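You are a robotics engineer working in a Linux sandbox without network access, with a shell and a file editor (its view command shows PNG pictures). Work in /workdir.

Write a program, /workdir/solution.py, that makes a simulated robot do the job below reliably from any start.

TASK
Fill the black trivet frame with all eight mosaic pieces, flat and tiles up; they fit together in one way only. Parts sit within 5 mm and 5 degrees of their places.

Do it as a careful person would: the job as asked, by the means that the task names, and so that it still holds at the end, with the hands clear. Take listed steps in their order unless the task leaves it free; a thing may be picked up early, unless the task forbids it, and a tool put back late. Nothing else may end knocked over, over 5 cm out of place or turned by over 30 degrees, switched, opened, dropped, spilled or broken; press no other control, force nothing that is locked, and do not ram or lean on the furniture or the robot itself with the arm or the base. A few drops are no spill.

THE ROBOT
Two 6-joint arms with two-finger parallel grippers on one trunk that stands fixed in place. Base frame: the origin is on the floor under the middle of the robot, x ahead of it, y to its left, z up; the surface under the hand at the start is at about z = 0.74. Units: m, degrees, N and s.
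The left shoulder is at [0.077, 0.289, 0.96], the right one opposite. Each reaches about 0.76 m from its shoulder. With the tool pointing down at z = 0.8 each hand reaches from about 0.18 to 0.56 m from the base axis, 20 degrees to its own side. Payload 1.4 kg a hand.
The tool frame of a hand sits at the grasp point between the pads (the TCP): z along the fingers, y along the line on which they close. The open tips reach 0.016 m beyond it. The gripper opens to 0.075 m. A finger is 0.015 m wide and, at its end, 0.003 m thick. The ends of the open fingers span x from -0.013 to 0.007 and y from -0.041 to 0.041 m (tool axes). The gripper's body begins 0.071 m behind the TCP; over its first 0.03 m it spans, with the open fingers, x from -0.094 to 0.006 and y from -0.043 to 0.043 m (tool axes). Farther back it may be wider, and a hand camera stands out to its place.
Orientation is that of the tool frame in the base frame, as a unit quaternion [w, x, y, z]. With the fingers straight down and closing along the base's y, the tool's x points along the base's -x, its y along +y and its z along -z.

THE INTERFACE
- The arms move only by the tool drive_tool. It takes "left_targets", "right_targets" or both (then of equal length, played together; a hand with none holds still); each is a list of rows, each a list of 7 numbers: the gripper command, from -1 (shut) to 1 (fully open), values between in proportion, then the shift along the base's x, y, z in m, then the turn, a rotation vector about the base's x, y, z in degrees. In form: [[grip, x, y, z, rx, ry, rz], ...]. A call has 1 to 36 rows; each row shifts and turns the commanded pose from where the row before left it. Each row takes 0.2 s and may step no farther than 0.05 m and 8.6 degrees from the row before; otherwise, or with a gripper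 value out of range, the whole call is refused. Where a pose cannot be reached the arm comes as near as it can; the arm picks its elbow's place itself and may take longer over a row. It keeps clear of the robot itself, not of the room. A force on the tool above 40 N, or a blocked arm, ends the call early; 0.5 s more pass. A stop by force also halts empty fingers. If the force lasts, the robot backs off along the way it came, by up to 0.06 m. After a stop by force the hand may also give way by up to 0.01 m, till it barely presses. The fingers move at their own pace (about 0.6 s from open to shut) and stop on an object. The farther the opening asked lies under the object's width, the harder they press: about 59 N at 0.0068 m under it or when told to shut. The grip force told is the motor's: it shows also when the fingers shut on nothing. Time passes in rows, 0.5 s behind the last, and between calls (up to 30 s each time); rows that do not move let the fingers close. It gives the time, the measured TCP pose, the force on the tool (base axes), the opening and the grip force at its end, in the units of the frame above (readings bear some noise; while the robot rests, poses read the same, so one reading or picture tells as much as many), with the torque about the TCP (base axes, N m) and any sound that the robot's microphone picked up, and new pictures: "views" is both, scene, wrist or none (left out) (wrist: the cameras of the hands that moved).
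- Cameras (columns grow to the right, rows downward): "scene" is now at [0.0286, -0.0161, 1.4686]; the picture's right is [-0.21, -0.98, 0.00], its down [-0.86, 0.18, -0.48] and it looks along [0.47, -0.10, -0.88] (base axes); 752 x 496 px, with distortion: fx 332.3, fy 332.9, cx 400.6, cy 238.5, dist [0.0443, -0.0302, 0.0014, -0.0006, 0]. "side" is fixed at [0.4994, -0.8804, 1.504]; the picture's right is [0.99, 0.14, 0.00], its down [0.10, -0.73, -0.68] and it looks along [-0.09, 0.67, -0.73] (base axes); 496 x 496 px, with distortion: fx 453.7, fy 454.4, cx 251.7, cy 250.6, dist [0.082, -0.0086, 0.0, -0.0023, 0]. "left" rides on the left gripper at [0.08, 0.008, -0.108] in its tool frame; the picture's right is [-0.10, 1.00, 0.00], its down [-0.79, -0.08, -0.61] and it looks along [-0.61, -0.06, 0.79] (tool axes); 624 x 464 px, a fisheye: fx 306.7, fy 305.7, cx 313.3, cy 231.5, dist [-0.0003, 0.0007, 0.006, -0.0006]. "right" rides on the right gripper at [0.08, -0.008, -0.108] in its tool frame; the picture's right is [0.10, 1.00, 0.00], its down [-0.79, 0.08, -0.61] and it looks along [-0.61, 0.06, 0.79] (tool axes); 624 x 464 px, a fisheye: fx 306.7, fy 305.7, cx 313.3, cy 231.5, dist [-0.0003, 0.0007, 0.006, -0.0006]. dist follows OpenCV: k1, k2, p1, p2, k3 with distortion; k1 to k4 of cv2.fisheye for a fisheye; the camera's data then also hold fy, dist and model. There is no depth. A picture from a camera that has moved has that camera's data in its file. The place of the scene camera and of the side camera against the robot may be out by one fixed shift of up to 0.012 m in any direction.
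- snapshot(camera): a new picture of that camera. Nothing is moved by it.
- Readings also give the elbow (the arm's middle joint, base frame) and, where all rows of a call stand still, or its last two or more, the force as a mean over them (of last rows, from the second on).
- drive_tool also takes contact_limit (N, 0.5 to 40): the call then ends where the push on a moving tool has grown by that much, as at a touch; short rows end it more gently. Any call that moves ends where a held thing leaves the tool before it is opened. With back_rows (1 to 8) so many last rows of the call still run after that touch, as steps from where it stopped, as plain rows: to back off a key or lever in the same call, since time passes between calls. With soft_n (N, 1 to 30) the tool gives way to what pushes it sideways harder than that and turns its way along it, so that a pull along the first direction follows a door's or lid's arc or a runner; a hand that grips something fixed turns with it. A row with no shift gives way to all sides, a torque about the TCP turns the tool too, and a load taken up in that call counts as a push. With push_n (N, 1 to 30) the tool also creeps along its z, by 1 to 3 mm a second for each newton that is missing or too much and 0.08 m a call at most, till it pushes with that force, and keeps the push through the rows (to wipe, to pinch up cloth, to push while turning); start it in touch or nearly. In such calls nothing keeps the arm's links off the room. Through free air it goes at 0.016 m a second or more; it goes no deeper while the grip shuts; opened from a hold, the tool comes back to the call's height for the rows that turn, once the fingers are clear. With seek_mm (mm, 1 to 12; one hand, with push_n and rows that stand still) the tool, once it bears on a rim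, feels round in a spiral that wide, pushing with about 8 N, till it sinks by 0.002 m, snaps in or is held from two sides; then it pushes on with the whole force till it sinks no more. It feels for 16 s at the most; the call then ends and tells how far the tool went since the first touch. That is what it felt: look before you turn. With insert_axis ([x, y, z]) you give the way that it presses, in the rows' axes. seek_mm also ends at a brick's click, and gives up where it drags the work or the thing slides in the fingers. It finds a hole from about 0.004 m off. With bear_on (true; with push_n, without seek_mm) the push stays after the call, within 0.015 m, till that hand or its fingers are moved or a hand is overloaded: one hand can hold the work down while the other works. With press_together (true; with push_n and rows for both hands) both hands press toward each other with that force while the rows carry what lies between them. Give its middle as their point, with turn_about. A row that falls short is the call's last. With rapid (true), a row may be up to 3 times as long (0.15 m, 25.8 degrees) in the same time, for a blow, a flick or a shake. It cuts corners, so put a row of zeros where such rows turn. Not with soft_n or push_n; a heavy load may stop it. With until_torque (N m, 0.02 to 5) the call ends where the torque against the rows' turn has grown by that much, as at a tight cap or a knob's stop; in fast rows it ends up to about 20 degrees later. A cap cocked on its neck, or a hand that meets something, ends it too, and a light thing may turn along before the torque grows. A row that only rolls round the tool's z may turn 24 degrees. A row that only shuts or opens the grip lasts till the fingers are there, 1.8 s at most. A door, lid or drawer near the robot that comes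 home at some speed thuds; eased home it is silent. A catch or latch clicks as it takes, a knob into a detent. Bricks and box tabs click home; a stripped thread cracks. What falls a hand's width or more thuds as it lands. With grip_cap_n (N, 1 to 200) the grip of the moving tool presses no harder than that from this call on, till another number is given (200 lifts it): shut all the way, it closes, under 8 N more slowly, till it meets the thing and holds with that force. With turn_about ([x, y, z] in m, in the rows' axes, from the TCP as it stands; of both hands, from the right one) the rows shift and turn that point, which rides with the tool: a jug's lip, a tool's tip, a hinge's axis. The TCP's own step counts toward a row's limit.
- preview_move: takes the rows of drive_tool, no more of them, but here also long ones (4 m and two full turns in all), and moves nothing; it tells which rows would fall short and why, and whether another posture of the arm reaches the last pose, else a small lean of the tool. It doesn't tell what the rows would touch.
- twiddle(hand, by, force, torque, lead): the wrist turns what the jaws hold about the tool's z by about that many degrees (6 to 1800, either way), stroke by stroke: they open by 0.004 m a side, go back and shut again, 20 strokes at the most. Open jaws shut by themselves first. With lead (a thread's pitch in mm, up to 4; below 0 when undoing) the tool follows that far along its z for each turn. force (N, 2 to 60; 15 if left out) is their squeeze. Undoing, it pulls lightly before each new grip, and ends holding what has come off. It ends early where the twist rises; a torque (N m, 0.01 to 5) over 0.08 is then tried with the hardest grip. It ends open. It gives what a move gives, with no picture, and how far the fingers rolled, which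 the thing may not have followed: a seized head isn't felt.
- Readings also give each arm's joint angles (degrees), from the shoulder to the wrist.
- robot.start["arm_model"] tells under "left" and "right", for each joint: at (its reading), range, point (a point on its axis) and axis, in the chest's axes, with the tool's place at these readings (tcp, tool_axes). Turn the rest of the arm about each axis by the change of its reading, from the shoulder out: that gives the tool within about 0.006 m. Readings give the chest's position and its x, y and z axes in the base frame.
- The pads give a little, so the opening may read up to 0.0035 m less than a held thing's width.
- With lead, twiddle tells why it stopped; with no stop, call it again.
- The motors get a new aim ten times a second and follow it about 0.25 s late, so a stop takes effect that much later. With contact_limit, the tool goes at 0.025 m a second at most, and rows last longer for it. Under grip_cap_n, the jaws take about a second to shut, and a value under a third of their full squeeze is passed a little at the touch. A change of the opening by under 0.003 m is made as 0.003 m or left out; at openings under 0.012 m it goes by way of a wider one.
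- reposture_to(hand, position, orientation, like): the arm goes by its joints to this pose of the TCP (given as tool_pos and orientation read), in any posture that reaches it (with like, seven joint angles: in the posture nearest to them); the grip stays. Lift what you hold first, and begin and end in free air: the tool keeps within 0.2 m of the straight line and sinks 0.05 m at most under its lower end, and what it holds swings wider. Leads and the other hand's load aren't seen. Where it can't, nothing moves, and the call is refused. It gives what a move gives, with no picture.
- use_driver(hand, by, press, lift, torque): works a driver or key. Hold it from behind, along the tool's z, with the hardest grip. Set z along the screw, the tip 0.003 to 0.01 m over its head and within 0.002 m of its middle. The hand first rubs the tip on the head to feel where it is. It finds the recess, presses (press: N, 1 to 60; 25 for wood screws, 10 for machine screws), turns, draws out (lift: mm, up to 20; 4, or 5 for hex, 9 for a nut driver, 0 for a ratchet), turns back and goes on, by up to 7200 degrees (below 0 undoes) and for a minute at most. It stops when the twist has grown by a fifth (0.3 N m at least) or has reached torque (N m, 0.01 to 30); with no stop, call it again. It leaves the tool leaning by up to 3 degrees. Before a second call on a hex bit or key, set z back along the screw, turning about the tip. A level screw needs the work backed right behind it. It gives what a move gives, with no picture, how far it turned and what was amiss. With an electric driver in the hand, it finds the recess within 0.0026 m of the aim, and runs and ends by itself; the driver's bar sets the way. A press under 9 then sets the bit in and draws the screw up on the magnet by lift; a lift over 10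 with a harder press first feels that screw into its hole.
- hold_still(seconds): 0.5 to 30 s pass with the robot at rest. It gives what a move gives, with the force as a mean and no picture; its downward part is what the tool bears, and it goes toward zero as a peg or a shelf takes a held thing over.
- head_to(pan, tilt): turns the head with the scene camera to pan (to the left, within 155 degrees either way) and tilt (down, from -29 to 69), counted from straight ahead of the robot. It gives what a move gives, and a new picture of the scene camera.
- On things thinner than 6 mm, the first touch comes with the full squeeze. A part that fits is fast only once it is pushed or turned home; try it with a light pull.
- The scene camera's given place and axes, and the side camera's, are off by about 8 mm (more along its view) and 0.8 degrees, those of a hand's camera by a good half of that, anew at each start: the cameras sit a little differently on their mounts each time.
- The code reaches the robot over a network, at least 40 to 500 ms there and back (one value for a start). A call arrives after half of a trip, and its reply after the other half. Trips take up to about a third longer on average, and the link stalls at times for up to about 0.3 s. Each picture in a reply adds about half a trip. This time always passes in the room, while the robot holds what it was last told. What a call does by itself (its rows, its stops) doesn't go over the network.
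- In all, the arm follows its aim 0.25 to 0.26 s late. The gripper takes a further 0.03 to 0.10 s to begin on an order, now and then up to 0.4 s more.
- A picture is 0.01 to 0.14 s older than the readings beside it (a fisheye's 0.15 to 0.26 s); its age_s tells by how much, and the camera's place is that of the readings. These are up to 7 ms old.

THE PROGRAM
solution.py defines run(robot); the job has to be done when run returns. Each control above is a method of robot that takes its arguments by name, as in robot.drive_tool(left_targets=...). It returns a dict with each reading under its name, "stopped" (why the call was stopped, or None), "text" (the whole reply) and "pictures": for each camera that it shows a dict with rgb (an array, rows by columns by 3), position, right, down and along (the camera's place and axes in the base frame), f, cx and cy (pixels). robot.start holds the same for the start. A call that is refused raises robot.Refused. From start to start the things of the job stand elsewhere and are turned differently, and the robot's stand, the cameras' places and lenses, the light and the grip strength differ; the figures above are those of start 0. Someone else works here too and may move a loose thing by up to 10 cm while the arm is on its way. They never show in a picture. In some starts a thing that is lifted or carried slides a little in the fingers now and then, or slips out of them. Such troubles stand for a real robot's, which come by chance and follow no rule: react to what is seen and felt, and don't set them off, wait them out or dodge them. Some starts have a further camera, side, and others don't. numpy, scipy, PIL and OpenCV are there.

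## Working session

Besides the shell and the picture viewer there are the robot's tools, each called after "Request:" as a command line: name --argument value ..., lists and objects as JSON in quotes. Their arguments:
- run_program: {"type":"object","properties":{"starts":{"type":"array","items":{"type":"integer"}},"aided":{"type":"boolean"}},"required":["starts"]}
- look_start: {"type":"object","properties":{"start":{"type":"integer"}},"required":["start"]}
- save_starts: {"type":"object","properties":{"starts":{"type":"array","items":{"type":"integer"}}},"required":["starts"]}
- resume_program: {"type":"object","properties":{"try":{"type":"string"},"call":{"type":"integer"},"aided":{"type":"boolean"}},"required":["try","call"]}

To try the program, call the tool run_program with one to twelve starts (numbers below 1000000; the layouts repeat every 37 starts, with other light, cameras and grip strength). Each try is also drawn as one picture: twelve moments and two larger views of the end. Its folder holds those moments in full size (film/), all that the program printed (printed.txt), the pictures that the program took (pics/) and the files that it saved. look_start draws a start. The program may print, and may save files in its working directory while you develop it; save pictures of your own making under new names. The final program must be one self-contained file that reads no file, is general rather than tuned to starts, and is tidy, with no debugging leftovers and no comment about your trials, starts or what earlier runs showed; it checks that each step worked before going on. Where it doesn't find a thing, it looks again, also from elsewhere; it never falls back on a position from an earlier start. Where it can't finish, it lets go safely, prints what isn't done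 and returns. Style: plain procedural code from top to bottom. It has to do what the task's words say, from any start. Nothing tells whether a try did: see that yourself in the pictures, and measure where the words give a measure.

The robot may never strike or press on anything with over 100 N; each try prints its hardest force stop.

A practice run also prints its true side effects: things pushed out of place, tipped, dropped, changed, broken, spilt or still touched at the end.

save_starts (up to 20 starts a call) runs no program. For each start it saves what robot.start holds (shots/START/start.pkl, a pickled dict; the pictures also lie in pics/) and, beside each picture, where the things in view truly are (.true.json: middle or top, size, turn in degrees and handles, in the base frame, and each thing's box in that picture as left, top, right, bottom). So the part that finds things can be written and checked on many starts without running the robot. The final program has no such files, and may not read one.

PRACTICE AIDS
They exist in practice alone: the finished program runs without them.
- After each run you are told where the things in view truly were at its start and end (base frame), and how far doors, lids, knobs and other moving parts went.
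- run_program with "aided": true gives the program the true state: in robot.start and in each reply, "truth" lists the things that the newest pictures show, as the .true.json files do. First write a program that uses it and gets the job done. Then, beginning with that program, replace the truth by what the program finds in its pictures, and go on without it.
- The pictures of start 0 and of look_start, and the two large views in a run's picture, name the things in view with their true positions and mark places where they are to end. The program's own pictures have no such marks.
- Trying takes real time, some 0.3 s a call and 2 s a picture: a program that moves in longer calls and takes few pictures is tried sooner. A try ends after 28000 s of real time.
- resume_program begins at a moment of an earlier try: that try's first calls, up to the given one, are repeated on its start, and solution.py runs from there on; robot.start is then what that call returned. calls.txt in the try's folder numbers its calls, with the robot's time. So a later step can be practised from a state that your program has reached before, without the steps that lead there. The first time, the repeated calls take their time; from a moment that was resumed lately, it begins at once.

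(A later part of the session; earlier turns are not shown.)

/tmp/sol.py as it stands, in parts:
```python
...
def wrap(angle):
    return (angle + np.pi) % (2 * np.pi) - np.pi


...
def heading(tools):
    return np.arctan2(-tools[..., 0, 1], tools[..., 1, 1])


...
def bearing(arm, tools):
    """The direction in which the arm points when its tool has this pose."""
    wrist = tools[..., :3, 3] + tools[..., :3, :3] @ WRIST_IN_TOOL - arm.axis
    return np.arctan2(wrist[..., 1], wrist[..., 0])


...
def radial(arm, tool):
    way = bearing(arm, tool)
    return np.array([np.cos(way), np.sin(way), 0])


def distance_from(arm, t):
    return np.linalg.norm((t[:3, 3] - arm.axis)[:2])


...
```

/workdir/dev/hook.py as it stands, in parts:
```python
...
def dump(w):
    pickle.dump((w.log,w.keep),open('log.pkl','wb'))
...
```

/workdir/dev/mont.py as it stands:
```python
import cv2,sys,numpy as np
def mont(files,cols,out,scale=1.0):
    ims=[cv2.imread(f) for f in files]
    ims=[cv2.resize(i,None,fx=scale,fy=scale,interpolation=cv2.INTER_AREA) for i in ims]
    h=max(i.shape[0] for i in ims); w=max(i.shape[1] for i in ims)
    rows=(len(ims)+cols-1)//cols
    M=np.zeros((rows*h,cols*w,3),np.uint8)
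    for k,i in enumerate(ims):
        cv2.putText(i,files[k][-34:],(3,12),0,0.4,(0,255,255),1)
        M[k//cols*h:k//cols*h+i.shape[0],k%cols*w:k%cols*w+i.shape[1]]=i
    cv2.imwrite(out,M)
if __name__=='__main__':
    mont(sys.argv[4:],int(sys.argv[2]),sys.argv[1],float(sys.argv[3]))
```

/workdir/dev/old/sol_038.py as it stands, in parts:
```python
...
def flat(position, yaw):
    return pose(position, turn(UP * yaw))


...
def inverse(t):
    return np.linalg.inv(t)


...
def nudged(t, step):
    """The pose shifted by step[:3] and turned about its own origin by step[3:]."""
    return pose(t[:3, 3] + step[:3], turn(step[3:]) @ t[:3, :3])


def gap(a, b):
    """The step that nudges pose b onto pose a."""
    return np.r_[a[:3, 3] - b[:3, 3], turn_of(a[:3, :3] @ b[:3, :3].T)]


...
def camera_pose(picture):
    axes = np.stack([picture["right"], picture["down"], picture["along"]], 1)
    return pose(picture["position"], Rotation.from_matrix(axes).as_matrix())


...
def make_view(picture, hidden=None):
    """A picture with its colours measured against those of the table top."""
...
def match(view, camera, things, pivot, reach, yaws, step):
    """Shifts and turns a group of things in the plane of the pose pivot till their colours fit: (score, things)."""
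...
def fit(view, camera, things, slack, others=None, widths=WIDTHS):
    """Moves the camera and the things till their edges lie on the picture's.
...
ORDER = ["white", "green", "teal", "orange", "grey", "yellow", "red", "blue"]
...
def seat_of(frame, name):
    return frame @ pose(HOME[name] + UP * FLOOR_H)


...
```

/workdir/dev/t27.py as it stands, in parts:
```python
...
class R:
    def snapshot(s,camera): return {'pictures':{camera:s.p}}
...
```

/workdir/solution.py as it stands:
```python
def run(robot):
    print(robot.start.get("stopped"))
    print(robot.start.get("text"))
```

Request:
resume_program --try "runs/038_start400" --call 269 --aided true

```text
start 400: the program ran to its end; ended at 482 s after 0 calls; force stops 0; side effects: none; picture: runs/039_start400/film.png
truly, at the start (base frame, m): trivet frame middle [0.519, -0.057, 0.747], turned -2.0 degrees; mosaic piece middle [0.357, -0.071, 0.748], turned -36.0 degrees; mosaic piece middle [0.668, 0.192, 0.748], turned -160.0 degrees; mosaic piece middle [0.391, -0.223, 0.748], turned -119.0 degrees; mosaic piece middle [0.523, 0.153, 0.748], turned -96.0 degrees; mosaic piece middle [0.374, -0.451, 0.748], turned -66.0 degrees; mosaic piece middle [0.41, 0.274, 0.748], turned -4.0 degrees; mosaic piece middle [0.561, -0.299, 0.748], turned -97.0 degrees; mosaic piece middle [0.407, 0.111, 0.748], turned 141.0 degrees
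truly, at the end (base frame, m): trivet frame middle [0.519, -0.057, 0.747], turned -2.0 degrees; mosaic piece middle [0.493, -0.082, 0.756], turned 178.0 degrees; mosaic piece middle [0.571, -0.046, 0.756], turned 178.0 degrees; mosaic piece middle [0.556, -0.109, 0.756], turned 179.0 degrees; mosaic piece middle [0.507, -0.019, 0.756], turned 178.0 degrees; mosaic piece middle [0.469, -0.017, 0.756], turned 178.0 degrees; mosaic piece middle [0.559, -0.02, 0.756], turned 178.0 degrees; mosaic piece middle [0.531, -0.07, 0.756], turned 178.0 degrees; mosaic piece middle [0.479, -0.095, 0.756], turned 178.0 degrees; leaflet middle [0.771, -0.09, 0.873], turned 90.0 degrees
None
clock: 482.1
left_tool_pos: [0.2012, 0.5425, 0.9109]
left_orientation: [-0.016, -0.506, 0.862, -0.008]
left_ft_force: [-0.8, -0.8, 0.0]
left_mean force: [-0.19, 0.0, -0.13]
left_torque: [-0.03, 0.02, 0.01]
left_width: 0.0611
left_finger_force: 0.0
left_joint angles: [-59.9, 15.2, 0.0, 103.4, 63.3, 90.1, 0.9]
left_elbow: [0.105, 0.3769, 1.2148]
right_tool_pos: [0.5208, -0.0601, 0.8276]
right_orientation: [0.088, -0.24, 0.967, 0.019]
right_ft_force: [4.7, 2.2, 1.4]
right_mean force: [5.73, 2.89, -0.49]
right_torque: [-0.02, 0.05, -0.02]
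right_width: 0.0749
right_finger_force: 0.1
right_joint angles: [27.6, 70.2, 0.0, 28.4, 71.1, 90.3, -0.3]
right_elbow: [0.2979, -0.1759, 1.0491]
right joints allow a turn about the tool's z of: [120.0, -120.0]
chest position: [0.0001, 0.0001, 0.9598]
chest axes: [[1.0, 0.0, 0.0], [0.0, 1.0, 0.0], [0.0, 0.0, 1.0]]
head pan, tilt: [-11.9, 58.0]
```

Request:
resume_program --try "runs/038_start400" --call 271 --aided true

```text
start 400: the program ran to its end; ended at 487 s after 0 calls; force stops 0; side effects: tv yellow is still touched; tv grey is still touched; picture: runs/040_start400/film.png
truly, at the start (base frame, m): trivet frame middle [0.519, -0.057, 0.747], turned -2.0 degrees; mosaic piece middle [0.357, -0.071, 0.748], turned -36.0 degrees; mosaic piece middle [0.668, 0.192, 0.748], turned -160.0 degrees; mosaic piece middle [0.391, -0.223, 0.748], turned -119.0 degrees; mosaic piece middle [0.523, 0.153, 0.748], turned -96.0 degrees; mosaic piece middle [0.374, -0.451, 0.748], turned -66.0 degrees; mosaic piece middle [0.41, 0.274, 0.748], turned -4.0 degrees; mosaic piece middle [0.561, -0.299, 0.748], turned -97.0 degrees; mosaic piece middle [0.407, 0.111, 0.748], turned 141.0 degrees
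truly, at the end (base frame, m): trivet frame middle [0.519, -0.057, 0.747], turned -2.0 degrees; mosaic piece middle [0.493, -0.082, 0.756], turned 178.0 degrees; mosaic piece middle [0.571, -0.046, 0.756], turned 178.0 degrees; mosaic piece middle [0.556, -0.109, 0.756], turned 179.0 degrees; mosaic piece middle [0.507, -0.019, 0.756], turned 178.0 degrees; mosaic piece middle [0.469, -0.017, 0.756], turned 178.0 degrees; mosaic piece middle [0.559, -0.02, 0.756], turned 178.0 degrees; mosaic piece middle [0.531, -0.07, 0.756], turned 178.0 degrees; mosaic piece middle [0.479, -0.095, 0.756], turned 178.0 degrees; leaflet middle [0.771, -0.09, 0.873], turned 90.0 degrees
None
clock: 486.6
left_tool_pos: [0.2012, 0.5425, 0.9109]
left_orientation: [-0.016, -0.506, 0.862, -0.008]
left_ft_force: [-0.8, -0.8, 0.0]
left_mean force: [-0.22, 0.03, -0.16]
left_torque: [-0.03, 0.02, 0.01]
left_width: 0.0611
left_finger_force: 0.0
left_joint angles: [-59.9, 15.2, 0.0, 103.4, 63.3, 90.1, 0.9]
left_elbow: [0.105, 0.3769, 1.2148]
right_tool_pos: [0.5056, -0.069, 0.7795]
right_orientation: [0.032, -0.244, 0.969, 0.007]
right_ft_force: [5.0, 2.4, 12.2]
right_mean force: [4.53, 2.29, 9.15]
right_torque: [0.15, 0.04, -0.05]
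right_width: 0.0747
right_finger_force: 0.1
right_joint angles: [27.5, 77.3, 0.0, 25.6, 73.3, 90.0, -0.8]
right_elbow: [0.3059, -0.1719, 1.0181]
right joints allow a turn about the tool's z of: [120.0, -120.0]
chest position: [-0.0001, 0.0001, 0.9598]
chest axes: [[1.0, 0.0, 0.0002], [0.0, 1.0, 0.0], [-0.0002, 0.0, 1.0]]
head pan, tilt: [-11.9, 58.0]
```

```bash
cd /workdir && cat > dev/t41.py <<'EOF'
import sys, json, cv2, numpy as np, importlib.util
spec=importlib.util.spec_from_file_location('s','/workdir/dev/old/sol_038.py'); s=importlib.util.module_from_spec(spec); spec.loader.exec_module(s)
np.set_printoptions(precision=1,suppress=True,linewidth=200)
run='/workdir/runs/038_start400/pics/'
def load(n,h='right'):
    p=json.load(open(run+'%03d_%s.json'%(n,h))); p['rgb']=cv2.imread(run+'%03d_%s.png'%(n,h))[...,::-1].copy(); return p
frame=s.flat([.519,-.057,.74],np.radians(178))
things={'frame':frame,**{n:s.seat_of(frame,n) for n in s.PIECES}}
for n in (307,309,311,313,320):
    p=load(n); v=s.make_view(p); cam0=s.camera_pose(p); best=None
    for pitch in np.radians([-4,0,4,8,12,16,20]):
      for dz in (-.02,0,.02):
        cam=s.nudged(cam0,np.r_[0,0,dz,pitch*cam0[:3,0]*(1)])
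        sc,g=s.match(v,cam,things,frame,0.05,np.radians([-4,0,4]),0.004)
        if best is None or sc>best[0]: best=(sc,frame@s.inverse(g['frame'])@cam)
    slack={k:s.FIXED if k=='frame' else s.IN_POCKET for k in things}; slack['camera']=s.ANYHOW
    cam,_,q=s.fit(v,best[1],things,slack,None,(12,8)+s.WIDTHS)
    d=s.gap(cam,cam0)
    print(n,'score %.2f'%best[0],'true-read mm',d[:3]*1e3,'deg in cam axes',np.degrees(d[3:]@cam0[:3,:3]),{k:(c,round(x,2)) for k,(c,x) in q.items()})
EOF
python dev/t41.py
```

```text
307 score 0.70 true-read mm [ -6.   2. -11.] deg in cam axes [-4.2 -0.2  1.8] {'frame': (60, 0.68), 'red': (23, 0.94), 'yellow': (34, 0.99), 'orange': (60, 1.0), 'blue': (48, 0.94), 'teal': (60, 0.98), 'green': (60, 0.98), 'grey': (36, 0.9), 'white': (48, 1.0)}
309 score 0.77 true-read mm [3.2 9.3 3.5] deg in cam axes [-10.4  -1.7   0.1] {'frame': (68, 0.96), 'red': (9, 1.0), 'yellow': (24, 1.0), 'orange': (60, 0.95), 'blue': (48, 0.98), 'teal': (60, 0.95), 'green': (60, 0.99), 'grey': (56, 0.87), 'white': (48, 1.0)}
311 score 0.68 true-read mm [-19.   -0.5 -14. ] deg in cam axes [-4.9 -1.2  0.2] {'frame': (68, 0.81), 'red': (60, 0.96), 'yellow': (36, 0.94), 'orange': (60, 0.77), 'blue': (48, 0.62), 'teal': (60, 0.75), 'green': (60, 0.93), 'grey': (60, 0.86), 'white': (48, 0.92)}
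313 score 0.68 true-read mm [-19.   -0.6 -14. ] deg in cam axes [-4.9 -1.2  0.2] {'frame': (68, 0.83), 'red': (60, 0.96), 'yellow': (36, 0.95), 'orange': (60, 0.76), 'blue': (48, 0.58), 'teal': (60, 0.74), 'green': (60, 0.91), 'grey': (60, 0.85), 'white': (48, 0.92)}
320 score 0.65 true-read mm [-2.2  7.9 -4. ] deg in cam axes [-9.2 -1.3  0.1] {'frame': (61, 0.72), 'red': (51, 0.97), 'yellow': (36, 0.84), 'orange': (60, 0.9), 'blue': (48, 1.0), 'teal': (60, 0.97), 'green': (60, 0.96), 'grey': (60, 0.91), 'white': (48, 0.96)}
```

```bash
cd /workdir && cp dev/old/sol_038.py solution.py && cat > dev/t42.py <<'EOF'
import sys, json, cv2, glob, numpy as np, importlib.util
spec=importlib.util.spec_from_file_location('s','/workdir/dev/old/sol_038.py'); s=importlib.util.module_from_spec(spec); spec.loader.exec_module(s)
np.set_printoptions(precision=1,suppress=True,linewidth=200)
run='/workdir/runs/038_start400/pics/'
def load(n,h='right'):
    p=json.load(open(run+'%03d_%s.json'%(n,h))); p['rgb']=cv2.imread(run+'%03d_%s.png'%(n,h))[...,::-1].copy(); return p
frame=s.flat([.519,-.057,.74],np.radians(178))
for n,k in ((10,0),(140,3),(142,3),(153,3),(155,3),(186,4),(191,4),(237,5),(239,5),(267,6),(269,6),(293,7),(295,7),(303,7),(307,8),(309,8),(311,8),(320,8)):
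    things={'frame':frame,**{m:s.seat_of(frame,m) for m in s.ORDER[:k]}}
    p=load(n); v=s.make_view(p); cam0=s.camera_pose(p); best=None
    for pitch in np.radians([0,4,8,12]):
      for dz in (-.015,0,.015):
        cam=s.nudged(cam0,np.r_[0,0,dz,pitch*cam0[:3,0]*(-1)])
        sc,g=s.match(v,cam,things,frame,0.05,np.radians([-4,0,4]),0.004)
        slack={k:s.FIXED if k=='frame' else s.IN_POCKET for k in things}; slack['camera']=s.ANYHOW
        cam,_,q=s.fit(v,frame@s.inverse(g['frame'])@cam,things,slack,None,(12,8)+s.WIDTHS)
        c=np.array(list(q.values())); w=c[:,0]@(c[:,1]-.5)
        if best is None or w>best[0]: best=(w,cam,c[:,0]@c[:,1]/max(c[:,0].sum(),1),c[:,0].sum())
    d=s.gap(best[1],cam0)
    print(n,'age',p.get('age_s'),'share %.2f of %d'%best[2:],'read depression %.1f'%np.degrees(np.arcsin(-cam0[2,2])),'true-read mm',d[:3]*1e3,'deg',np.degrees(d[3:]@cam0[:3,:3]))
EOF
python dev/t42.py
```

```text
10 age 0.183 share 0.81 of 79 read depression 37.8 true-read mm [-19.2   0.   -5.7] deg [-4.7 -1.4  0. ]
140 age 0.188 share 0.77 of 251 read depression 34.3 true-read mm [ -5.5   5.7 -10.3] deg [-4.1 -0.2  2. ]
142 age 0.176 share 0.78 of 251 read depression 34.0 true-read mm [-6.   6.  -9.6] deg [-4.2 -0.   2. ]
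153 age 0.18 share 0.96 of 251 read depression 35.2 true-read mm [ -6.5   5.8 -11.1] deg [-4.2 -0.   1.8]
155 age 0.172 share 0.00 of 0 read depression 50.5 true-read mm [ 22.1 -10.7 -15. ] deg [-0.2  2.5 -3.1]
186 age 0.189 share 0.79 of 244 read depression 34.2 true-read mm [-9.3  8.4 -8. ] deg [-2.7 -2.7 -2.6]
191 age 0.194 share 0.84 of 250 read depression 32.7 true-read mm [-9.3  9.1 -7.5] deg [-2.3 -2.8 -2.8]
237 age 0.179 share 0.64 of 126 read depression 40.5 true-read mm [ 2.2  8.8 13.6] deg [4.7 1.8 0.7]
239 age 0.172 share 0.74 of 368 read depression 41.4 true-read mm [ -6.9   4.1 -11.6] deg [-4.4  0.1  1.9]
267 age 0.179 share 0.97 of 111 read depression 33.8 true-read mm [ -8.6  11.2 -11.7] deg [-3.4 -1.4 -0.3]
269 age 0.182 share 0.71 of 385 read depression 31.9 true-read mm [-6.6  6.1 -8.6] deg [-2.6 -2.9 -3.4]
293 age 0.168 share 0.96 of 338 read depression 35.4 true-read mm [ -6.3   2.  -10.2] deg [-4.6 -0.2  1.5]
295 age 0.194 share 0.96 of 342 read depression 35.8 true-read mm [ -7.3   2.3 -10.4] deg [-4.5 -0.2  1.7]
303 age 0.169 share 0.91 of 355 read depression 35.3 true-read mm [-5.9  1.5 -9.9] deg [-4.2 -0.2  1.8]
307 age 0.182 share 0.93 of 429 read depression 35.2 true-read mm [ -6.1   2.1 -11. ] deg [-4.2 -0.2  1.8]
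309 age 0.176 share 0.96 of 433 read depression 42.0 true-read mm [3.  9.2 3.3] deg [-10.4  -1.7   0.2]
311 age 0.166 share 0.84 of 500 read depression 48.4 true-read mm [-19.   -0.5 -14. ] deg [-4.9 -1.2  0.2]
320 age 0.191 share 0.91 of 484 read depression 48.1 true-read mm [-2.3  7.8 -4. ] deg [-9.2 -1.3  0.1]
```

```bash
cd /workdir && P=runs/038_start400/pics; python dev/mont.py /tmp/m.png 2 1.0 $P/010_right.png $P/309_right.png $P/311_right.png $P/320_right.png; cat $P/309_right.json; echo; cat $P/010_right.json
```

```text
{"position": [0.4368, -0.1122, 0.9195], "right": [-0.5501, 0.8348, -0.0262], "down": [0.5482, 0.3845, 0.7428], "along": [0.63, 0.3942, -0.6691], "f": 306.7, "cx": 313.3, "cy": 231.5, "fy": 305.7, "dist": [-0.0003, 0.0007, 0.006, -0.0006], "model": "fisheye", "age_s": 0.176}
{"position": [0.4316, -0.1059, 0.9231], "right": [-0.5577, 0.8296, -0.0246], "down": [0.4981, 0.3583, 0.7897], "along": [0.664, 0.4282, -0.613], "f": 306.7, "cx": 313.3, "cy": 231.5, "fy": 305.7, "dist": [-0.0003, 0.0007, 0.006, -0.0006], "model": "fisheye", "age_s": 0.183}
```

View /tmp/m.png

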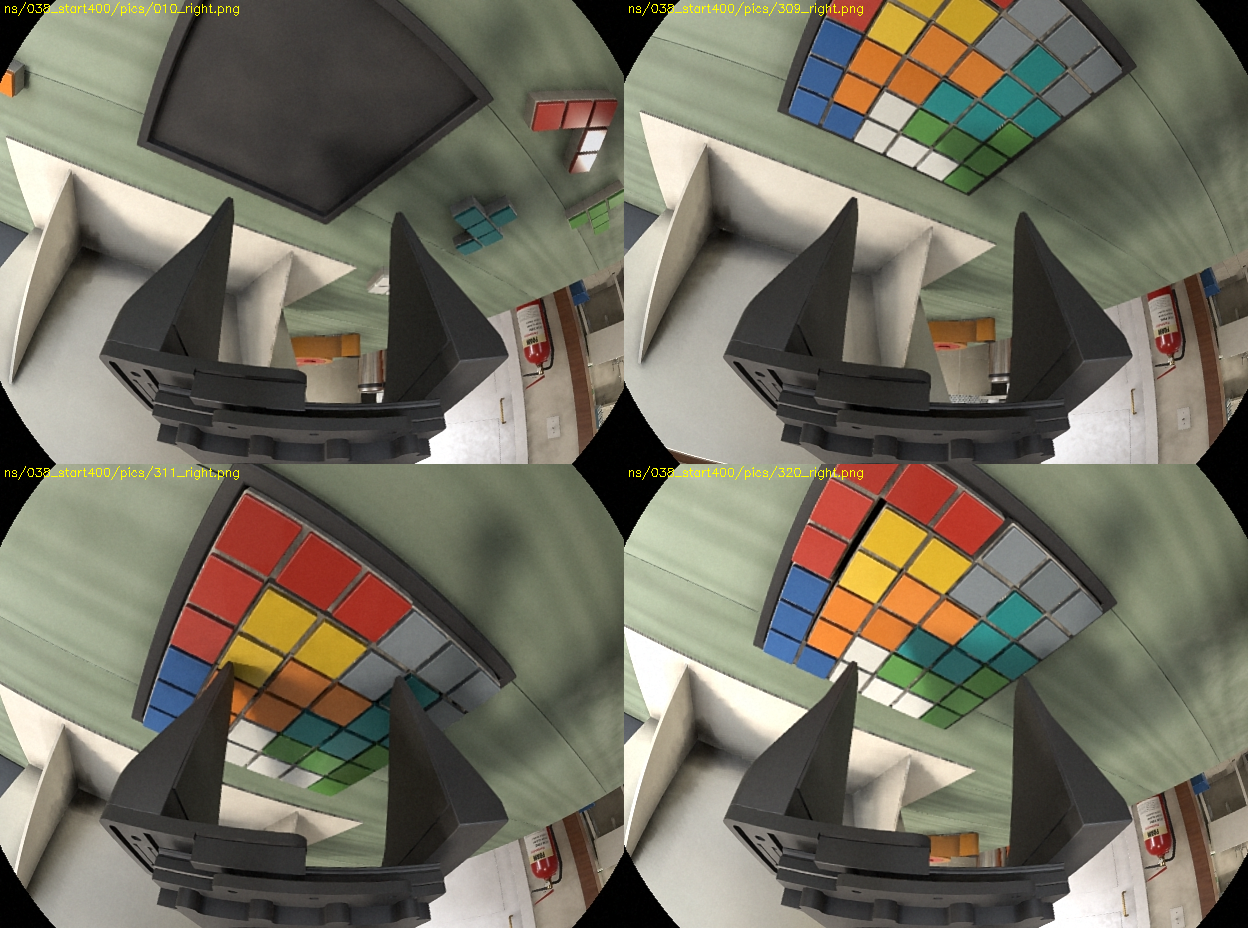

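```bash
cd /workdir && cat dev/shim.py; ls runs/*/log.pkl | wc -l; ls -la runs/037_start335/; grep -n "LOG\|KEEP" dev/arm.py | head -30; grep -m12 "err" runs/037_start335/out.txt | cut -c1-250
```

```text
import sys; sys.path.insert(0,'/workdir/dev')
import hook, traceback, act
RESUME=None
def run(robot):
    sys.stdout=open("out.txt","w",buffering=1)
    robot=hook.install(robot,n0=RESUME[1] if RESUME else 0)
    if RESUME: act.begin=lambda robot: hook.load(robot,'/workdir/runs/%s/state_%d.pkl'%RESUME)
    act.SAVE=hook.save; act.MOST_STEPS=60; act.MOST_TROUBLES=14; act.MOST_GOES=10
    try: act.run(robot)
    except Exception: traceback.print_exc(file=sys.stdout)
    print('calls',robot.n)
    hook.dump(robot)
100
total 5744
drwxr-xr-x   5 agent agent    4096 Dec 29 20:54 .
drwxr-xr-x 135 agent agent    4096 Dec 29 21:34 ..
-rw-r--r--   1 agent agent    8224 Jan  1  1970 calls.txt
drwxr-xr-x   2 agent agent    4096 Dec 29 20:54 dbg
drwxr-xr-x   2 agent agent    4096 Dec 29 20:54 film
-rw-r--r--   1 agent agent 1592558 Jan  1  1970 film.png
-rw-r--r--   1 agent agent 1753335 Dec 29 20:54 log.pkl
-rw-r--r--   1 agent agent   24557 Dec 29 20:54 out.txt
drwxr-xr-x   2 agent agent   12288 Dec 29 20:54 pics
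-rw-r--r--   1 agent agent       0 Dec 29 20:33 printed.txt
-rw-r--r--   1 agent agent     517 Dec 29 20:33 solution.py
-rw-r--r--   1 agent agent  162855 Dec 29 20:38 state_108.pkl
-rw-r--r--   1 agent agent  162857 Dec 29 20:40 state_142.pkl
-rw-r--r--   1 agent agent  162861 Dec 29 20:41 state_172.pkl
-rw-r--r--   1 agent agent  162863 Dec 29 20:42 state_190.pkl
-rw-r--r--   1 agent agent  162865 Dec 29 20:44 state_222.pkl
-rw-r--r--   1 agent agent  162867 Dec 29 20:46 state_254.pkl
-rw-r--r--   1 agent agent  162867 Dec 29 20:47 state_272.pkl
-rw-r--r--   1 agent agent  162869 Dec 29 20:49 state_305.pkl
-rw-r--r--   1 agent agent  162871 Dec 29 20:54 state_372.pkl
-rw-r--r--   1 agent agent  162861 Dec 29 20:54 state_374.pkl
-rw-r--r--   1 agent agent  162669 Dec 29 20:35 state_39.pkl
-rw-r--r--   1 agent agent  162630 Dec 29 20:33 state_5.pkl
-rw-r--r--   1 agent agent  162852 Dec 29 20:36 state_57.pkl
-rw-r--r--   1 agent agent  162481 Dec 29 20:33 state_7.pkl
-rw-r--r--   1 agent agent  162855 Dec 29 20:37 state_90.pkl
271:    LOG("held", name, "%d/%.2f" % (count, share), gap(hold, arm.hold) * UNITS)
304:    KEEP(job, arm, reach, view)
334:    LOG("look", " ".join("%s %d/%.2f" % (n, *QUALITY[n]) for n in found), view=view)
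363:        LOG("mount", arm.hand, gap(mount, arm.mount) * UNITS, "%.2f" % share)
373:def LOG(*a, **k): pass  # dev
374:def KEEP(*a, **k): pass  # dev
```

```bash
cd /workdir && cat dev/hook.py; sed -n 1,25p runs/037_start335/out.txt | cut -c1-260; cat dev/t18.py
```

```text
import sys,os,pickle,time,copy,numpy as np,cv2
from dbg import draw
np.set_printoptions(precision=1,suppress=True,linewidth=220)
class Wrap:
    def __init__(s,robot):
        s._r=robot; s.start=robot.start; s.Refused=robot.Refused; s.n=0; s.log=[]; s.last=robot.start; s.keep=[]
    def __getattr__(s,k):
        f=getattr(s._r,k)
        def g(**kw):
            r=f(**kw); s.n+=1
            if r.get('stopped') or 'out of reach' in r['text']: print('   !call',s.n,k,(r.get('stopped') or '')[:110],[l for l in r['text'].split('\n') if 'out of reach' in l])
            snd=[l for l in r['text'].split('\n') if 'sound' in l or 'heard' in l or 'thud' in l]
            if snd: print('   !sound',s.n,snd)
            s.log.append((k,kw,{a:({c:{x:y for x,y in p.items() if x!='rgb'} for c,p in b.items()} if a=='pictures' else b) for a,b in r.items()}))
            s.last=r
            return r
        return g
def state(job):
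    d={k:v for k,v in vars(job).items() if k not in('robot','reply','arms')}
    d['arms']={h:type(a)(**{**vars(a),'view':None}) for h,a in job.arms.items()}
    return copy.deepcopy(d)
def install(robot,images=True,n0=0):
    import arm,plan,act
    w=Wrap(robot); w.n=n0; os.makedirs('dbg',exist_ok=True)
    def LOG(*a,view=None):
        print('[%d]'%w.n,*a)
        if view is not None and images: cv2.imwrite('dbg/%04d.jpg'%w.n,draw(view,arm.MARKS,s=1.5),[1,80])
    def KEEP(job,a,reach,view):
        d=state(job); d.pop('ground',None); d.pop('shunned',None)
        w.keep.append((w.n,a.hand,reach,d,{k:v for k,v in w.last['pictures'][a.hand].items() if k!='rgb'}))
    for m in(arm,plan,act): m.LOG=LOG; m.KEEP=KEEP
    return w
def save(job,tag=None):
    pickle.dump(state(job),open(f'state_{tag or job.robot.n}.pkl','wb')); print('--- saved at call',job.robot.n,'clock',job.reply.get('clock'),'placed',len(job.placed))
def dump(w):
    pickle.dump((w.log,w.keep),open('log.pkl','wb'))
def load(robot,fn):
    from types import SimpleNamespace
    return SimpleNamespace(robot=robot,reply=robot.start,**pickle.load(open(fn,'rb')))
[1] mount left [-3.5 -5.9  5.2 -0.3  0.1  0.2] 0.92
[2] mount right [ 4.2 -1.3 -2.3  0.   0.1 -0.1] 0.92
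[5] survey frame 0.80 [ 61.4 -17.1] -5
[5] survey red 0.90 [61.5 10. ] -26
[5] survey yellow 0.85 [ 45.1 -22.5] -66
[5] survey orange 0.85 [ 59.7 -35.9] 92
[5] survey blue 0.89 [ 46.7 -41.5] -122
[5] survey teal 0.90 [43.3 19.5] -4
[5] survey green 0.89 [57.9 22.9] -66
[5] survey grey 0.90 [ 42.  -12.5] 0
[5] survey white 0.89 [46.8  4.9] -106
--- saved at call 5 clock 11.6 placed 0
[7] look frame 85/0.89 orange 53/0.98
[7] quarter [28.5 28.7 27.2 30.6]
--- saved at call 7 clock 21.5 placed 0
[7] plan white right 34 lean 34 cost 5.1 direct
[9] look red 58/0.95 teal 50/0.91 white 48/0.99
[9] plan white right 34 lean 34 cost 4.9 direct
[11] look red 56/0.96 teal 49/0.83 white 47/0.90
[11]   pick miss [ -0.9   0.3 -25.5   0.   -0.1  -0.3]
[13]   at grasp [-0.4 -0.8  0.1 -0.4  0.1 -0.2]
[16] held white 31/0.92 [-0.3 -0.1 -1.2  0.2  0.4 -0.3]
[16] look red 60/0.88 teal 46/0.86
[19] held white 31/0.99 [ 0.7 -0.4 -0.9  0.   0.1  0.2]
[19] look frame 51/0.89 orange 32/0.89
import sys,pickle,glob
from act import *
np.set_printoptions(precision=1,suppress=True,linewidth=200)
run=glob.glob('/workdir/runs/%s*'%sys.argv[1])[0]; log,keep=pickle.load(open(run+'/log.pkl','rb'))
a,b=int(sys.argv[2]),int(sys.argv[3]); last={}
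for i,(k,kw,r) in enumerate(log,1):
    if k=='drive_tool' and a<=i<=b:
        h='left' if 'left_targets' in kw else 'right'; rows=np.array(kw[h+'_targets'])
        t=read_tool(r,h); p=read_tool([l[2] for l in log[:i-1] if h+"_orientation" in l[2]][-1],h)
        print(i,h,len(rows),'grip %.2f'%rows[-1,0],'asked',rows[:,1:].sum(0)*[1e3,1e3,1e3,1,1,1],'went',gap(t,p)*UNITS,'F',np.array(r[h+'_ft_force']),'q',np.array(r[h+'_joint angles']),'w %.1f'%(r[h+'_width']*1e3),{x:y for x,y in kw.items() if 'targets' not in x})
        if r['stopped']: print('    ',r['stopped'])
        if '-t' in sys.argv: print(r['text'][:900])
```

```bash
cd /workdir/dev && cat > t43.py <<'EOF'
# arm error (as estimated by each look) against posture, over shim runs
import sys,pickle,glob,re
from act import *
np.set_printoptions(precision=1,suppress=True,linewidth=200)
rows=[]
for run in sorted(sum([glob.glob('/workdir/runs/%s_*'%r) for r in ('026','027','028','029','034','037')],[])):
    try: log,keep=pickle.load(open(run+'/log.pkl','rb'))
    except Exception as e: continue
    for hand in HANDS:
        ks=[k for k in keep if k[1]==hand]
        for a,b in zip(ks,ks[1:]):
            A,B=a[3]['arms'][hand],b[3]['arms'][hand]
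            if np.allclose(A.error,B.error): continue
            r=log[a[0]-1][2] if hand+'_joint angles' in log[a[0]-1][2] else log[a[0]-2][2]
            if hand+'_joint angles' not in r: continue
            t=A.read; out=radial(A,t)
            lean=np.degrees(np.arctan2(t[:3,2]@out,-t[2,2])); roll=np.degrees(wrap(heading(t)-bearing(A,t)))
            rows.append((run.split('/')[-1],hand,a[0],lean,roll,distance_from(A,t),t[2,3],B.error[2]*1e3,np.degrees(B.error[4]),A.error[2]*1e3,np.degrees(A.error[4]),A.held is not None,*r[hand+'_joint angles']))
pickle.dump(rows,open('/tmp/rows.pkl','wb'))
import collections
med={}
for k,g in itertools.groupby(rows,key=lambda r:r[:2]):
    g=list(g); med[k]=np.median([r[7:9] for r in g],0)
print(len(rows))
dz=np.array([r[7]-r[9] for r in rows]); print('jump in z error: percentiles',np.percentile(dz,[0,.1,1,5,50,95,99,99.9,100]))
for r in rows:
    if abs(r[7]-med[r[:2]][0])>11: print(r[:3],'lean %.0f roll %.0f dist %.2f z %.3f'%r[3:7],'err z %.1f pitch %.1f (before %.1f %.1f)'%r[7:11],'med',med[r[:2]],'held',r[11],np.array(r[12:]))
EOF
python t43.py | cut -c1-230 | head -70
```

```text
5839
jump in z error: percentiles [-16.3  -9.1  -4.2  -2.1  -0.1   2.9   5.5   8.7  13.8]
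('028_start73', 'right', 9) lean 44 roll -7 dist 0.63 z 0.839 err z -14.3 pitch 4.0 (before -2.1 3.5) med [-3.3  3.5] held False [32.6 59.7  0.  55.6 20.9 95.1  5.3]
('028_start73', 'right', 11) lean 43 roll -12 dist 0.63 z 0.805 err z -14.6 pitch 4.2 (before -14.3 4.0) med [-3.3  3.5] held False [34.3 62.   0.  59.  15.9 98.2  8.8]
('028_start73', 'right', 17) lean 43 roll -12 dist 0.63 z 0.798 err z -16.1 pitch 4.4 (before -14.6 4.2) med [-3.3  3.5] held True [34.3 62.4  0.  59.8 14.6 98.3  8.9]
('028_start73', 'right', 136) lean 54 roll 87 dist 0.71 z 0.834 err z -15.2 pitch 3.1 (before -12.3 4.1) med [-3.3  3.5] held False [-25.   75.    0.   40.8  10.6  95.3 -88.3]
('028_start73', 'right', 138) lean 53 roll 87 dist 0.72 z 0.804 err z -15.4 pitch 3.2 (before -15.2 3.1) med [-3.3  3.5] held False [-25.3  79.9   0.   37.2  10.1  94.8 -88.5]
('028_start73', 'right', 146) lean 52 roll 85 dist 0.63 z 0.821 err z -15.3 pitch 3.3 (before -15.4 3.2) med [-3.3  3.5] held False [-21.5  55.1   0.   83.6 -10.8  97.6 -86.7]
('034_start332', 'right', 147) lean 28 roll 1 dist 0.59 z 0.838 err z -18.8 pitch 5.6 (before -2.6 3.4) med [-3.2  3.4] held False [-28.6  69.8   0.   29.7  52.2  89.3  -1.2]
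('034_start332', 'right', 153) lean 53 roll 84 dist 0.71 z 0.833 err z -15.2 pitch 3.1 (before -12.5 4.0) med [-3.2  3.4] held False [-24.5  77.4   0.   36.3  13.   97.1 -86.5]
('034_start332', 'right', 155) lean 52 roll 84 dist 0.72 z 0.799 err z -15.4 pitch 3.2 (before -15.2 3.1) med [-3.2  3.4] held False [-24.5  83.2   0.   31.1  13.6  97.2 -86.6]
('034_start332', 'right', 160) lean 52 roll 81 dist 0.63 z 0.822 err z -15.2 pitch 3.3 (before -15.4 3.2) med [-3.2  3.4] held False [-21.2  55.8   0.   81.6  -9.2  99.6 -84.8]
('034_start332', 'right', 169) lean 53 roll 84 dist 0.71 z 0.835 err z -15.2 pitch 2.9 (before -12.4 4.0) med [-3.2  3.4] held False [-24.6  76.9   0.   36.8  12.9  96.7 -86.5]
('034_start332', 'right', 171) lean 52 roll 85 dist 0.71 z 0.803 err z -14.7 pitch 3.0 (before -15.2 2.9) med [-3.2  3.4] held False [-24.7  81.5   0.   33.7  12.6  96.9 -86.9]
('034_start332', 'right', 177) lean 51 roll 82 dist 0.63 z 0.817 err z -15.2 pitch 3.3 (before -14.7 3.0) med [-3.2  3.4] held False [-21.3  56.1   0.   82.2  -9.6  99.3 -85.4]
('034_start332', 'right', 186) lean 53 roll 84 dist 0.71 z 0.832 err z -15.2 pitch 2.9 (before -11.5 3.7) med [-3.2  3.4] held False [-24.6  77.9   0.   35.1  14.3  97.  -86.2]
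('034_start332', 'right', 188) lean 52 roll 85 dist 0.71 z 0.801 err z -14.8 pitch 2.9 (before -15.2 2.9) med [-3.2  3.4] held False [-24.6  80.9   0.   35.1  12.3  96.9 -86.8]
('034_start332', 'right', 194) lean 51 roll 82 dist 0.63 z 0.819 err z -15.2 pitch 3.1 (before -14.8 2.9) med [-3.2  3.4] held False [-21.1  55.4   0.   83.2 -10.1 100.  -85.2]
('037_start369', 'right', 138) lean 52 roll 85 dist 0.63 z 0.819 err z -15.0 pitch 3.4 (before -14.5 3.2) med [-3.6  3.6] held False [-21.6  55.6   0.   83.1 -10.9  96.1 -87. ]
```

```bash
cd /workdir && cat > dev/probe400.py <<'EOF'
import sys, numpy as np, importlib.util
spec=importlib.util.spec_from_file_location('s','/workdir/dev/old/sol_038.py'); s=importlib.util.module_from_spec(spec); spec.loader.exec_module(s)
np.set_printoptions(precision=1,suppress=True,linewidth=200)
frame=s.flat([.519,-.057,.74],np.radians(178))
things={'frame':frame,**{m:s.seat_of(frame,m) for m in s.ORDER}}
def measure(robot,tag,r=None):
    rep=robot.snapshot(camera='right'); p=rep['pictures']['right']
    v=s.make_view(p); cam0=s.camera_pose(p); best=None
    for pitch in np.radians([4,10]):
      for dz in (-.01,.005):
        cam=s.nudged(cam0,np.r_[0,0,dz,-pitch*cam0[:3,0]])
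        sc,g=s.match(v,cam,things,frame,0.05,np.radians([-4,0,4]),0.004)
        slack={k:s.FIXED if k=='frame' else s.IN_POCKET for k in things}; slack['camera']=s.ANYHOW
        cam,_,q=s.fit(v,frame@s.inverse(g['frame'])@cam,things,slack,None,(12,8)+s.WIDTHS)
        c=np.array(list(q.values())); w=c[:,0]@(c[:,1]-.5)
        if best is None or w>best[0]: best=(w,cam,c[:,0]@c[:,1]/max(c[:,0].sum(),1))
    d=s.gap(best[1],cam0)
    print('%-10s'%tag,'%.2f'%best[2],'dep %.1f'%np.degrees(np.arcsin(-cam0[2,2])),'mm',d[:3]*1e3,'deg',np.degrees(d[3:]@cam0[:3,:3]),'q',np.array(rep.get('right_joint angles',[]))[[1,3,4]],'F',rep.get('right_ft_force'),'T',rep.get('right_torque'))
def run(robot):
    measure(robot,'start')
    robot.hold_still(seconds=2); measure(robot,'still')
    o=np.array([np.cos(.48),np.sin(.48),0]); a=np.array([np.sin(.48),-np.cos(.48),0])
    def go(tag,shift=np.zeros(3),turn=np.zeros(3),n=4):
        robot.drive_tool(right_targets=[[1,*(np.array(shift)/n).tolist(),*(np.array(turn)/n).tolist()]]*n+[[1,0,0,0,0,0,0]]*2); measure(robot,tag)
    go('in5',-.005*o); go('out5',.005*o); go('in20',-.02*o); go('out20',.02*o)
    go('up10',[0,0,.01]); go('down10',[0,0,-.01])
    go('lean+4',turn=4*a); go('lean-4',turn=-4*a); go('in70',-.07*o); go('out70',.07*o,n=3)
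    go('lean+8',turn=8*a); go('in70',-.07*o); go('out70',.07*o,n=3); go('lean-8',turn=-8*a)
EOF
cp dev/probe400.py solution.py
```

```text
(no output)
```

Request:
resume_program --try "runs/038_start400" --call 269 --aided true

```text
start 400: the program crashed; ended at 482 s after 1 calls; force stops 0; side effects: none; picture: runs/041_start400/film.png
truly, at the start (base frame, m): trivet frame middle [0.519, -0.057, 0.747], turned -2.0 degrees; mosaic piece middle [0.357, -0.071, 0.748], turned -36.0 degrees; mosaic piece middle [0.668, 0.192, 0.748], turned -160.0 degrees; mosaic piece middle [0.391, -0.223, 0.748], turned -119.0 degrees; mosaic piece middle [0.523, 0.153, 0.748], turned -96.0 degrees; mosaic piece middle [0.374, -0.451, 0.748], turned -66.0 degrees; mosaic piece middle [0.41, 0.274, 0.748], turned -4.0 degrees; mosaic piece middle [0.561, -0.299, 0.748], turned -97.0 degrees; mosaic piece middle [0.407, 0.111, 0.748], turned 141.0 degrees
truly, at the end (base frame, m): trivet frame middle [0.519, -0.057, 0.747], turned -2.0 degrees; mosaic piece middle [0.493, -0.082, 0.756], turned 178.0 degrees; mosaic piece middle [0.571, -0.046, 0.756], turned 178.0 degrees; mosaic piece middle [0.556, -0.109, 0.756], turned 179.0 degrees; mosaic piece middle [0.507, -0.019, 0.756], turned 178.0 degrees; mosaic piece middle [0.469, -0.017, 0.756], turned 178.0 degrees; mosaic piece middle [0.559, -0.02, 0.756], turned 178.0 degrees; mosaic piece middle [0.531, -0.07, 0.756], turned 178.0 degrees; mosaic piece middle [0.479, -0.095, 0.756], turned 178.0 degrees; leaflet middle [0.771, -0.09, 0.873], turned 90.0 degrees
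Traceback (most recent call last):
  File "solution.py", line 20, in run
    measure(robot,'start')
    ~~~~~~~^^^^^^^^^^^^^^^
  File "solution.py", line 18, in measure
    print('%-10s'%tag,'%.2f'%best[2],'dep %.1f'%np.degrees(np.arcsin(-cam0[2,2])),'mm',d[:3]*1e3,'deg',np.degrees(d[3:]@cam0[:3,:3]),'q',np.array(rep.get('right_joint angles',[]))[[1,3,4]],'F',rep.get('right_ft_force'),'T',rep.get('right_torque'))
                                                                                                                                         ~~~~~~~~~~~~~~~~~~~~~~~~~~~~~~~~~~~~~~~~~~^^^^^^^^^
IndexError: index 1 is out of bounds for axis 0 with size 0
```

```bash
cd /workdir && python - <<'EOF'
t=open('dev/probe400.py').read()
t=t.replace("rep=robot.snapshot(camera='right'); p=rep['pictures']['right']","p=robot.snapshot(camera='right')['pictures']['right']; rep=r")
t=t.replace("measure(robot,'start')","measure(robot,'start',robot.start)").replace("robot.hold_still(seconds=2); measure(robot,'still')","measure(robot,'still',robot.hold_still(seconds=2))")
t=t.replace("        robot.drive_tool(right","        r=robot.drive_tool(right").replace("measure(robot,tag)\n","measure(robot,tag,r)\n")
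open('dev/probe400.py','w').write(t)
EOF
cp dev/probe400.py solution.py
```

```text
(no output)
```

Request:
resume_program --try "runs/038_start400" --call 269 --aided true

```text
start 400: the program ran to its end; ended at 544 s after 31 calls; force stops 0; side effects: none; picture: runs/042_start400/film.png
truly, at the start (base frame, m): trivet frame middle [0.519, -0.057, 0.747], turned -2.0 degrees; mosaic piece middle [0.357, -0.071, 0.748], turned -36.0 degrees; mosaic piece middle [0.668, 0.192, 0.748], turned -160.0 degrees; mosaic piece middle [0.391, -0.223, 0.748], turned -119.0 degrees; mosaic piece middle [0.523, 0.153, 0.748], turned -96.0 degrees; mosaic piece middle [0.374, -0.451, 0.748], turned -66.0 degrees; mosaic piece middle [0.41, 0.274, 0.748], turned -4.0 degrees; mosaic piece middle [0.561, -0.299, 0.748], turned -97.0 degrees; mosaic piece middle [0.407, 0.111, 0.748], turned 141.0 degrees
truly, at the end (base frame, m): trivet frame middle [0.519, -0.057, 0.747], turned -2.0 degrees; mosaic piece middle [0.493, -0.082, 0.756], turned 178.0 degrees; mosaic piece middle [0.571, -0.046, 0.756], turned 178.0 degrees; mosaic piece middle [0.556, -0.109, 0.756], turned 179.0 degrees; mosaic piece middle [0.507, -0.019, 0.756], turned 178.0 degrees; mosaic piece middle [0.469, -0.017, 0.756], turned 178.0 degrees; mosaic piece middle [0.559, -0.02, 0.756], turned 178.0 degrees; mosaic piece middle [0.531, -0.07, 0.756], turned 178.0 degrees; mosaic piece middle [0.479, -0.095, 0.756], turned 178.0 degrees; leaflet middle [0.771, -0.09, 0.873], turned 90.0 degrees
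start      0.95 dep 42.0 mm [2.8 9.  3.2] deg [-10.4  -1.7   0.2] q [70.2 28.4 71.1] F [4.7, 2.2, 1.4] T [-0.02, 0.05, -0.02]
still      0.94 dep 42.3 mm [-13.6   0.1 -14.5] deg [-4.6 -1.1  0.5] q [70.3 28.7 71.1] F [4.9, 2.3, -0.6] T [-0.04, 0.03, -0.03]
in5        0.94 dep 42.0 mm [-10.5   2.  -14.2] deg [-4.6 -1.   0.4] q [67.  35.4 67.3] F [2.2, 0.8, -1.1] T [0.01, -0.03, -0.04]
out5       0.94 dep 42.6 mm [-14.    0.5 -15. ] deg [-4.7 -1.1  0.4] q [70.2 28.8 71.3] F [6.6, 4.4, 0.4] T [-0.01, 0.07, -0.03]
in20       0.88 dep 41.9 mm [-22.8  -2.6 -23.6] deg [-0.8 -0.8  0.4] q [59.7 49.2 60.7] F [-7.1, -3.7, -0.5] T [0.0, -0.03, -0.05]
out20      0.93 dep 42.4 mm [-3.5  6.6 -4.4] deg [-7.9 -1.3  0.2] q [70.  29.2 70.9] F [9.1, 5.2, -0.9] T [-0.07, 0.07, -0.03]
up10       0.92 dep 42.4 mm [-16.9  -0.1 -16.4] deg [-4.8 -1.1  0.3] q [70.8 25.7 73.6] F [8.5, 3.2, -1.7] T [-0.05, 0.03, -0.02]
down10     0.94 dep 42.0 mm [-13.2   0.9 -13.9] deg [-4.7 -1.   0.4] q [69.3 30.4 70. ] F [-6.3, -2.7, 0.1] T [-0.02, 0.02, -0.04]
lean+4     0.92 dep 38.5 mm [-15.7   0.8 -18.2] deg [-2.6 -0.8  0.2] q [60.9 47.9 57.6] F [-3.5, -2.3, -1.8] T [-0.03, -0.02, 0.01]
lean-4     0.94 dep 42.5 mm [-3.5  6.9 -3.8] deg [-8.1 -1.3  0.1] q [70.3 28.8 71.1] F [8.6, 3.9, 0.4] T [0.01, 0.09, -0.01]
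in70       0.26 dep 41.7 mm [-41.4 -42.5   9.9] deg [-1.3  0.1 -6.2] q [45.3 75.8 47.7] F [-6.6, -3.8, 0.4] T [0.03, -0.05, 0.04]
out70      0.96 dep 43.6 mm [ 5.1 11.3  5.5] deg [-10.3  -1.5  -0.1] q [69.9 30.1 71.3] F [9.2, 6.3, -0.6] T [-0.04, 0.04, 0.05]
lean+8     0.91 dep 33.9 mm [-22.6  -2.7 -22.8] deg [-0.6 -0.8  0.4] q [55.  58.7 47.8] F [-6.9, -4.1, -0.3] T [0.04, -0.04, 0.03]
in70       0.91 dep 34.4 mm [ -7.    6.8 -11. ] deg [-4.9 -1.3  0.2] q [38.4 88.7 35. ] F [4.4, 2.7, -1.0] T [0.01, 0.01, 0.01]
out70      0.96 dep 33.9 mm [ -6.9   4.9 -10.2] deg [-4.6 -1.   0.2] q [54.8 58.3 48.4] F [-9.0, -3.7, -0.1] T [0.04, -0.07, 0.02]
lean-8     0.95 dep 43.3 mm [ 3.1 11.4  3.6] deg [-10.3  -1.4  -0.1] q [71.2 27.5 72.6] F [8.4, 4.8, -1.1] T [-0.01, 0.06, 0.01]
```

```bash
cd /workdir; python - <<'EOF'
t=open('dev/probe400.py').read()
t=t[:t.index("def run(robot)")].replace("def measure(robot,tag,r=None):\n    p=robot.snapshot(camera='right')['pictures']['right']; rep=r","def measure(p,tag,rep):")
t+='''import time
def run(robot):
    o=np.array([np.cos(.48),np.sin(.48),0]); shots=[]
    def go(tag,shift,n,still,after):
        r=robot.drive_tool(right_targets=[[1,*(np.array(shift)/n).tolist(),0,0,0]]*n+[[1,0,0,0,0,0,0]]*still)
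        for a in after:
            if a=='h': r=robot.hold_still(seconds=0.5)
            elif a=='d': r=robot.drive_tool(right_targets=[[1,0,0,0,0,0,0]])
            elif a=='w': time.sleep(0.3)
            else:
                q=robot.snapshot(camera='right'); shots.append((q['pictures']['right'],'%s %s %.1f'%(tag,after,r['clock']),r))
    for still,after in ((2,'ssss'),(5,'s'),(12,'s'),(2,'hs'),(2,'ds'),(2,'ws'),(2,'wws')):
        go('in',-.03*o,3,2,'')
        go('out%d'%still,.03*o,3,still,after)
    for sh in shots: measure(*sh)
'''
open('solution.py','w').write(t); open('dev/probe400b.py','w').write(t)
EOF
```

```text
(no output)
```

Request:
resume_program --try "runs/038_start400" --call 269 --aided true

```text
start 400: the program ran to its end; ended at 512 s after 26 calls; force stops 0; side effects: none; picture: runs/043_start400/film.png
truly, at the start (base frame, m): trivet frame middle [0.519, -0.057, 0.747], turned -2.0 degrees; mosaic piece middle [0.357, -0.071, 0.748], turned -36.0 degrees; mosaic piece middle [0.668, 0.192, 0.748], turned -160.0 degrees; mosaic piece middle [0.391, -0.223, 0.748], turned -119.0 degrees; mosaic piece middle [0.523, 0.153, 0.748], turned -96.0 degrees; mosaic piece middle [0.374, -0.451, 0.748], turned -66.0 degrees; mosaic piece middle [0.41, 0.274, 0.748], turned -4.0 degrees; mosaic piece middle [0.561, -0.299, 0.748], turned -97.0 degrees; mosaic piece middle [0.407, 0.111, 0.748], turned 141.0 degrees
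truly, at the end (base frame, m): trivet frame middle [0.519, -0.057, 0.747], turned -2.0 degrees; mosaic piece middle [0.493, -0.082, 0.756], turned 178.0 degrees; mosaic piece middle [0.571, -0.046, 0.756], turned 178.0 degrees; mosaic piece middle [0.556, -0.109, 0.756], turned 179.0 degrees; mosaic piece middle [0.507, -0.019, 0.756], turned 178.0 degrees; mosaic piece middle [0.469, -0.017, 0.756], turned 178.0 degrees; mosaic piece middle [0.559, -0.02, 0.756], turned 178.0 degrees; mosaic piece middle [0.531, -0.07, 0.756], turned 178.0 degrees; mosaic piece middle [0.479, -0.095, 0.756], turned 178.0 degrees; leaflet middle [0.771, -0.09, 0.873], turned 90.0 degrees
out2 ssss 485.4 0.97 dep 43.6 mm [ 4.5 10.4  5.3] deg [-10.5  -1.6   0.1] q [71.4 27.2 72.7] F [8.2, 5.0, -0.6] T [-0.07, 0.06, -0.07]
out2 ssss 485.4 0.96 dep 42.7 mm [ 3.4 10.1  6.5] deg [-10.6  -1.7   0.1] q [71.4 27.2 72.7] F [8.2, 5.0, -0.6] T [-0.07, 0.06, -0.07]
out2 ssss 485.4 0.95 dep 42.5 mm [ 3.4 10.   5.1] deg [-10.9  -1.7   0.1] q [71.4 27.2 72.7] F [8.2, 5.0, -0.6] T [-0.07, 0.06, -0.07]
out2 ssss 485.4 0.95 dep 42.5 mm [0.8 8.5 1.5] deg [-9.9 -1.6  0.1] q [71.4 27.2 72.7] F [8.2, 5.0, -0.6] T [-0.07, 0.06, -0.07]
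out5 s 490.0 0.93 dep 42.4 mm [-6.1  5.  -7.2] deg [-7.5 -1.4  0.3] q [70.5 28.3 71.4] F [7.8, 4.8, -0.6] T [-0.05, 0.06, -0.04]
out12 s 495.5 0.94 dep 42.7 mm [-12.6   1.3 -14.8] deg [-4.6 -1.   0.4] q [69.3 31.1 70. ] F [7.9, 3.7, -0.9] T [-0.07, 0.03, -0.03]
out2 hs 500.1 0.93 dep 42.6 mm [-13.    0.9 -14.6] deg [-4.7 -1.   0.4] q [70.  29.5 70.8] F [6.5, 2.8, -0.6] T [-0.03, 0.05, -0.02]
out2 ds 504.4 0.93 dep 42.7 mm [-11.5   0.9 -13.8] deg [-5.  -1.1  0.4] q [69.7 30.  70.5] F [7.7, 5.1, -1.2] T [-0.04, 0.01, 0.0]
out2 ws 507.9 0.96 dep 42.5 mm [0.1 8.4 0.2] deg [-9.4 -1.5  0.1] q [70.5 28.6 72.1] F [8.6, 5.0, -0.3] T [-0.04, 0.08, -0.03]
out2 wws 511.6 0.93 dep 42.4 mm [-7.5  4.7 -9.2] deg [-6.6 -1.3  0.2] q [69.9 29.5 71.3] F [8.4, 5.1, 1.0] T [-0.04, 0.08, -0.01]
```

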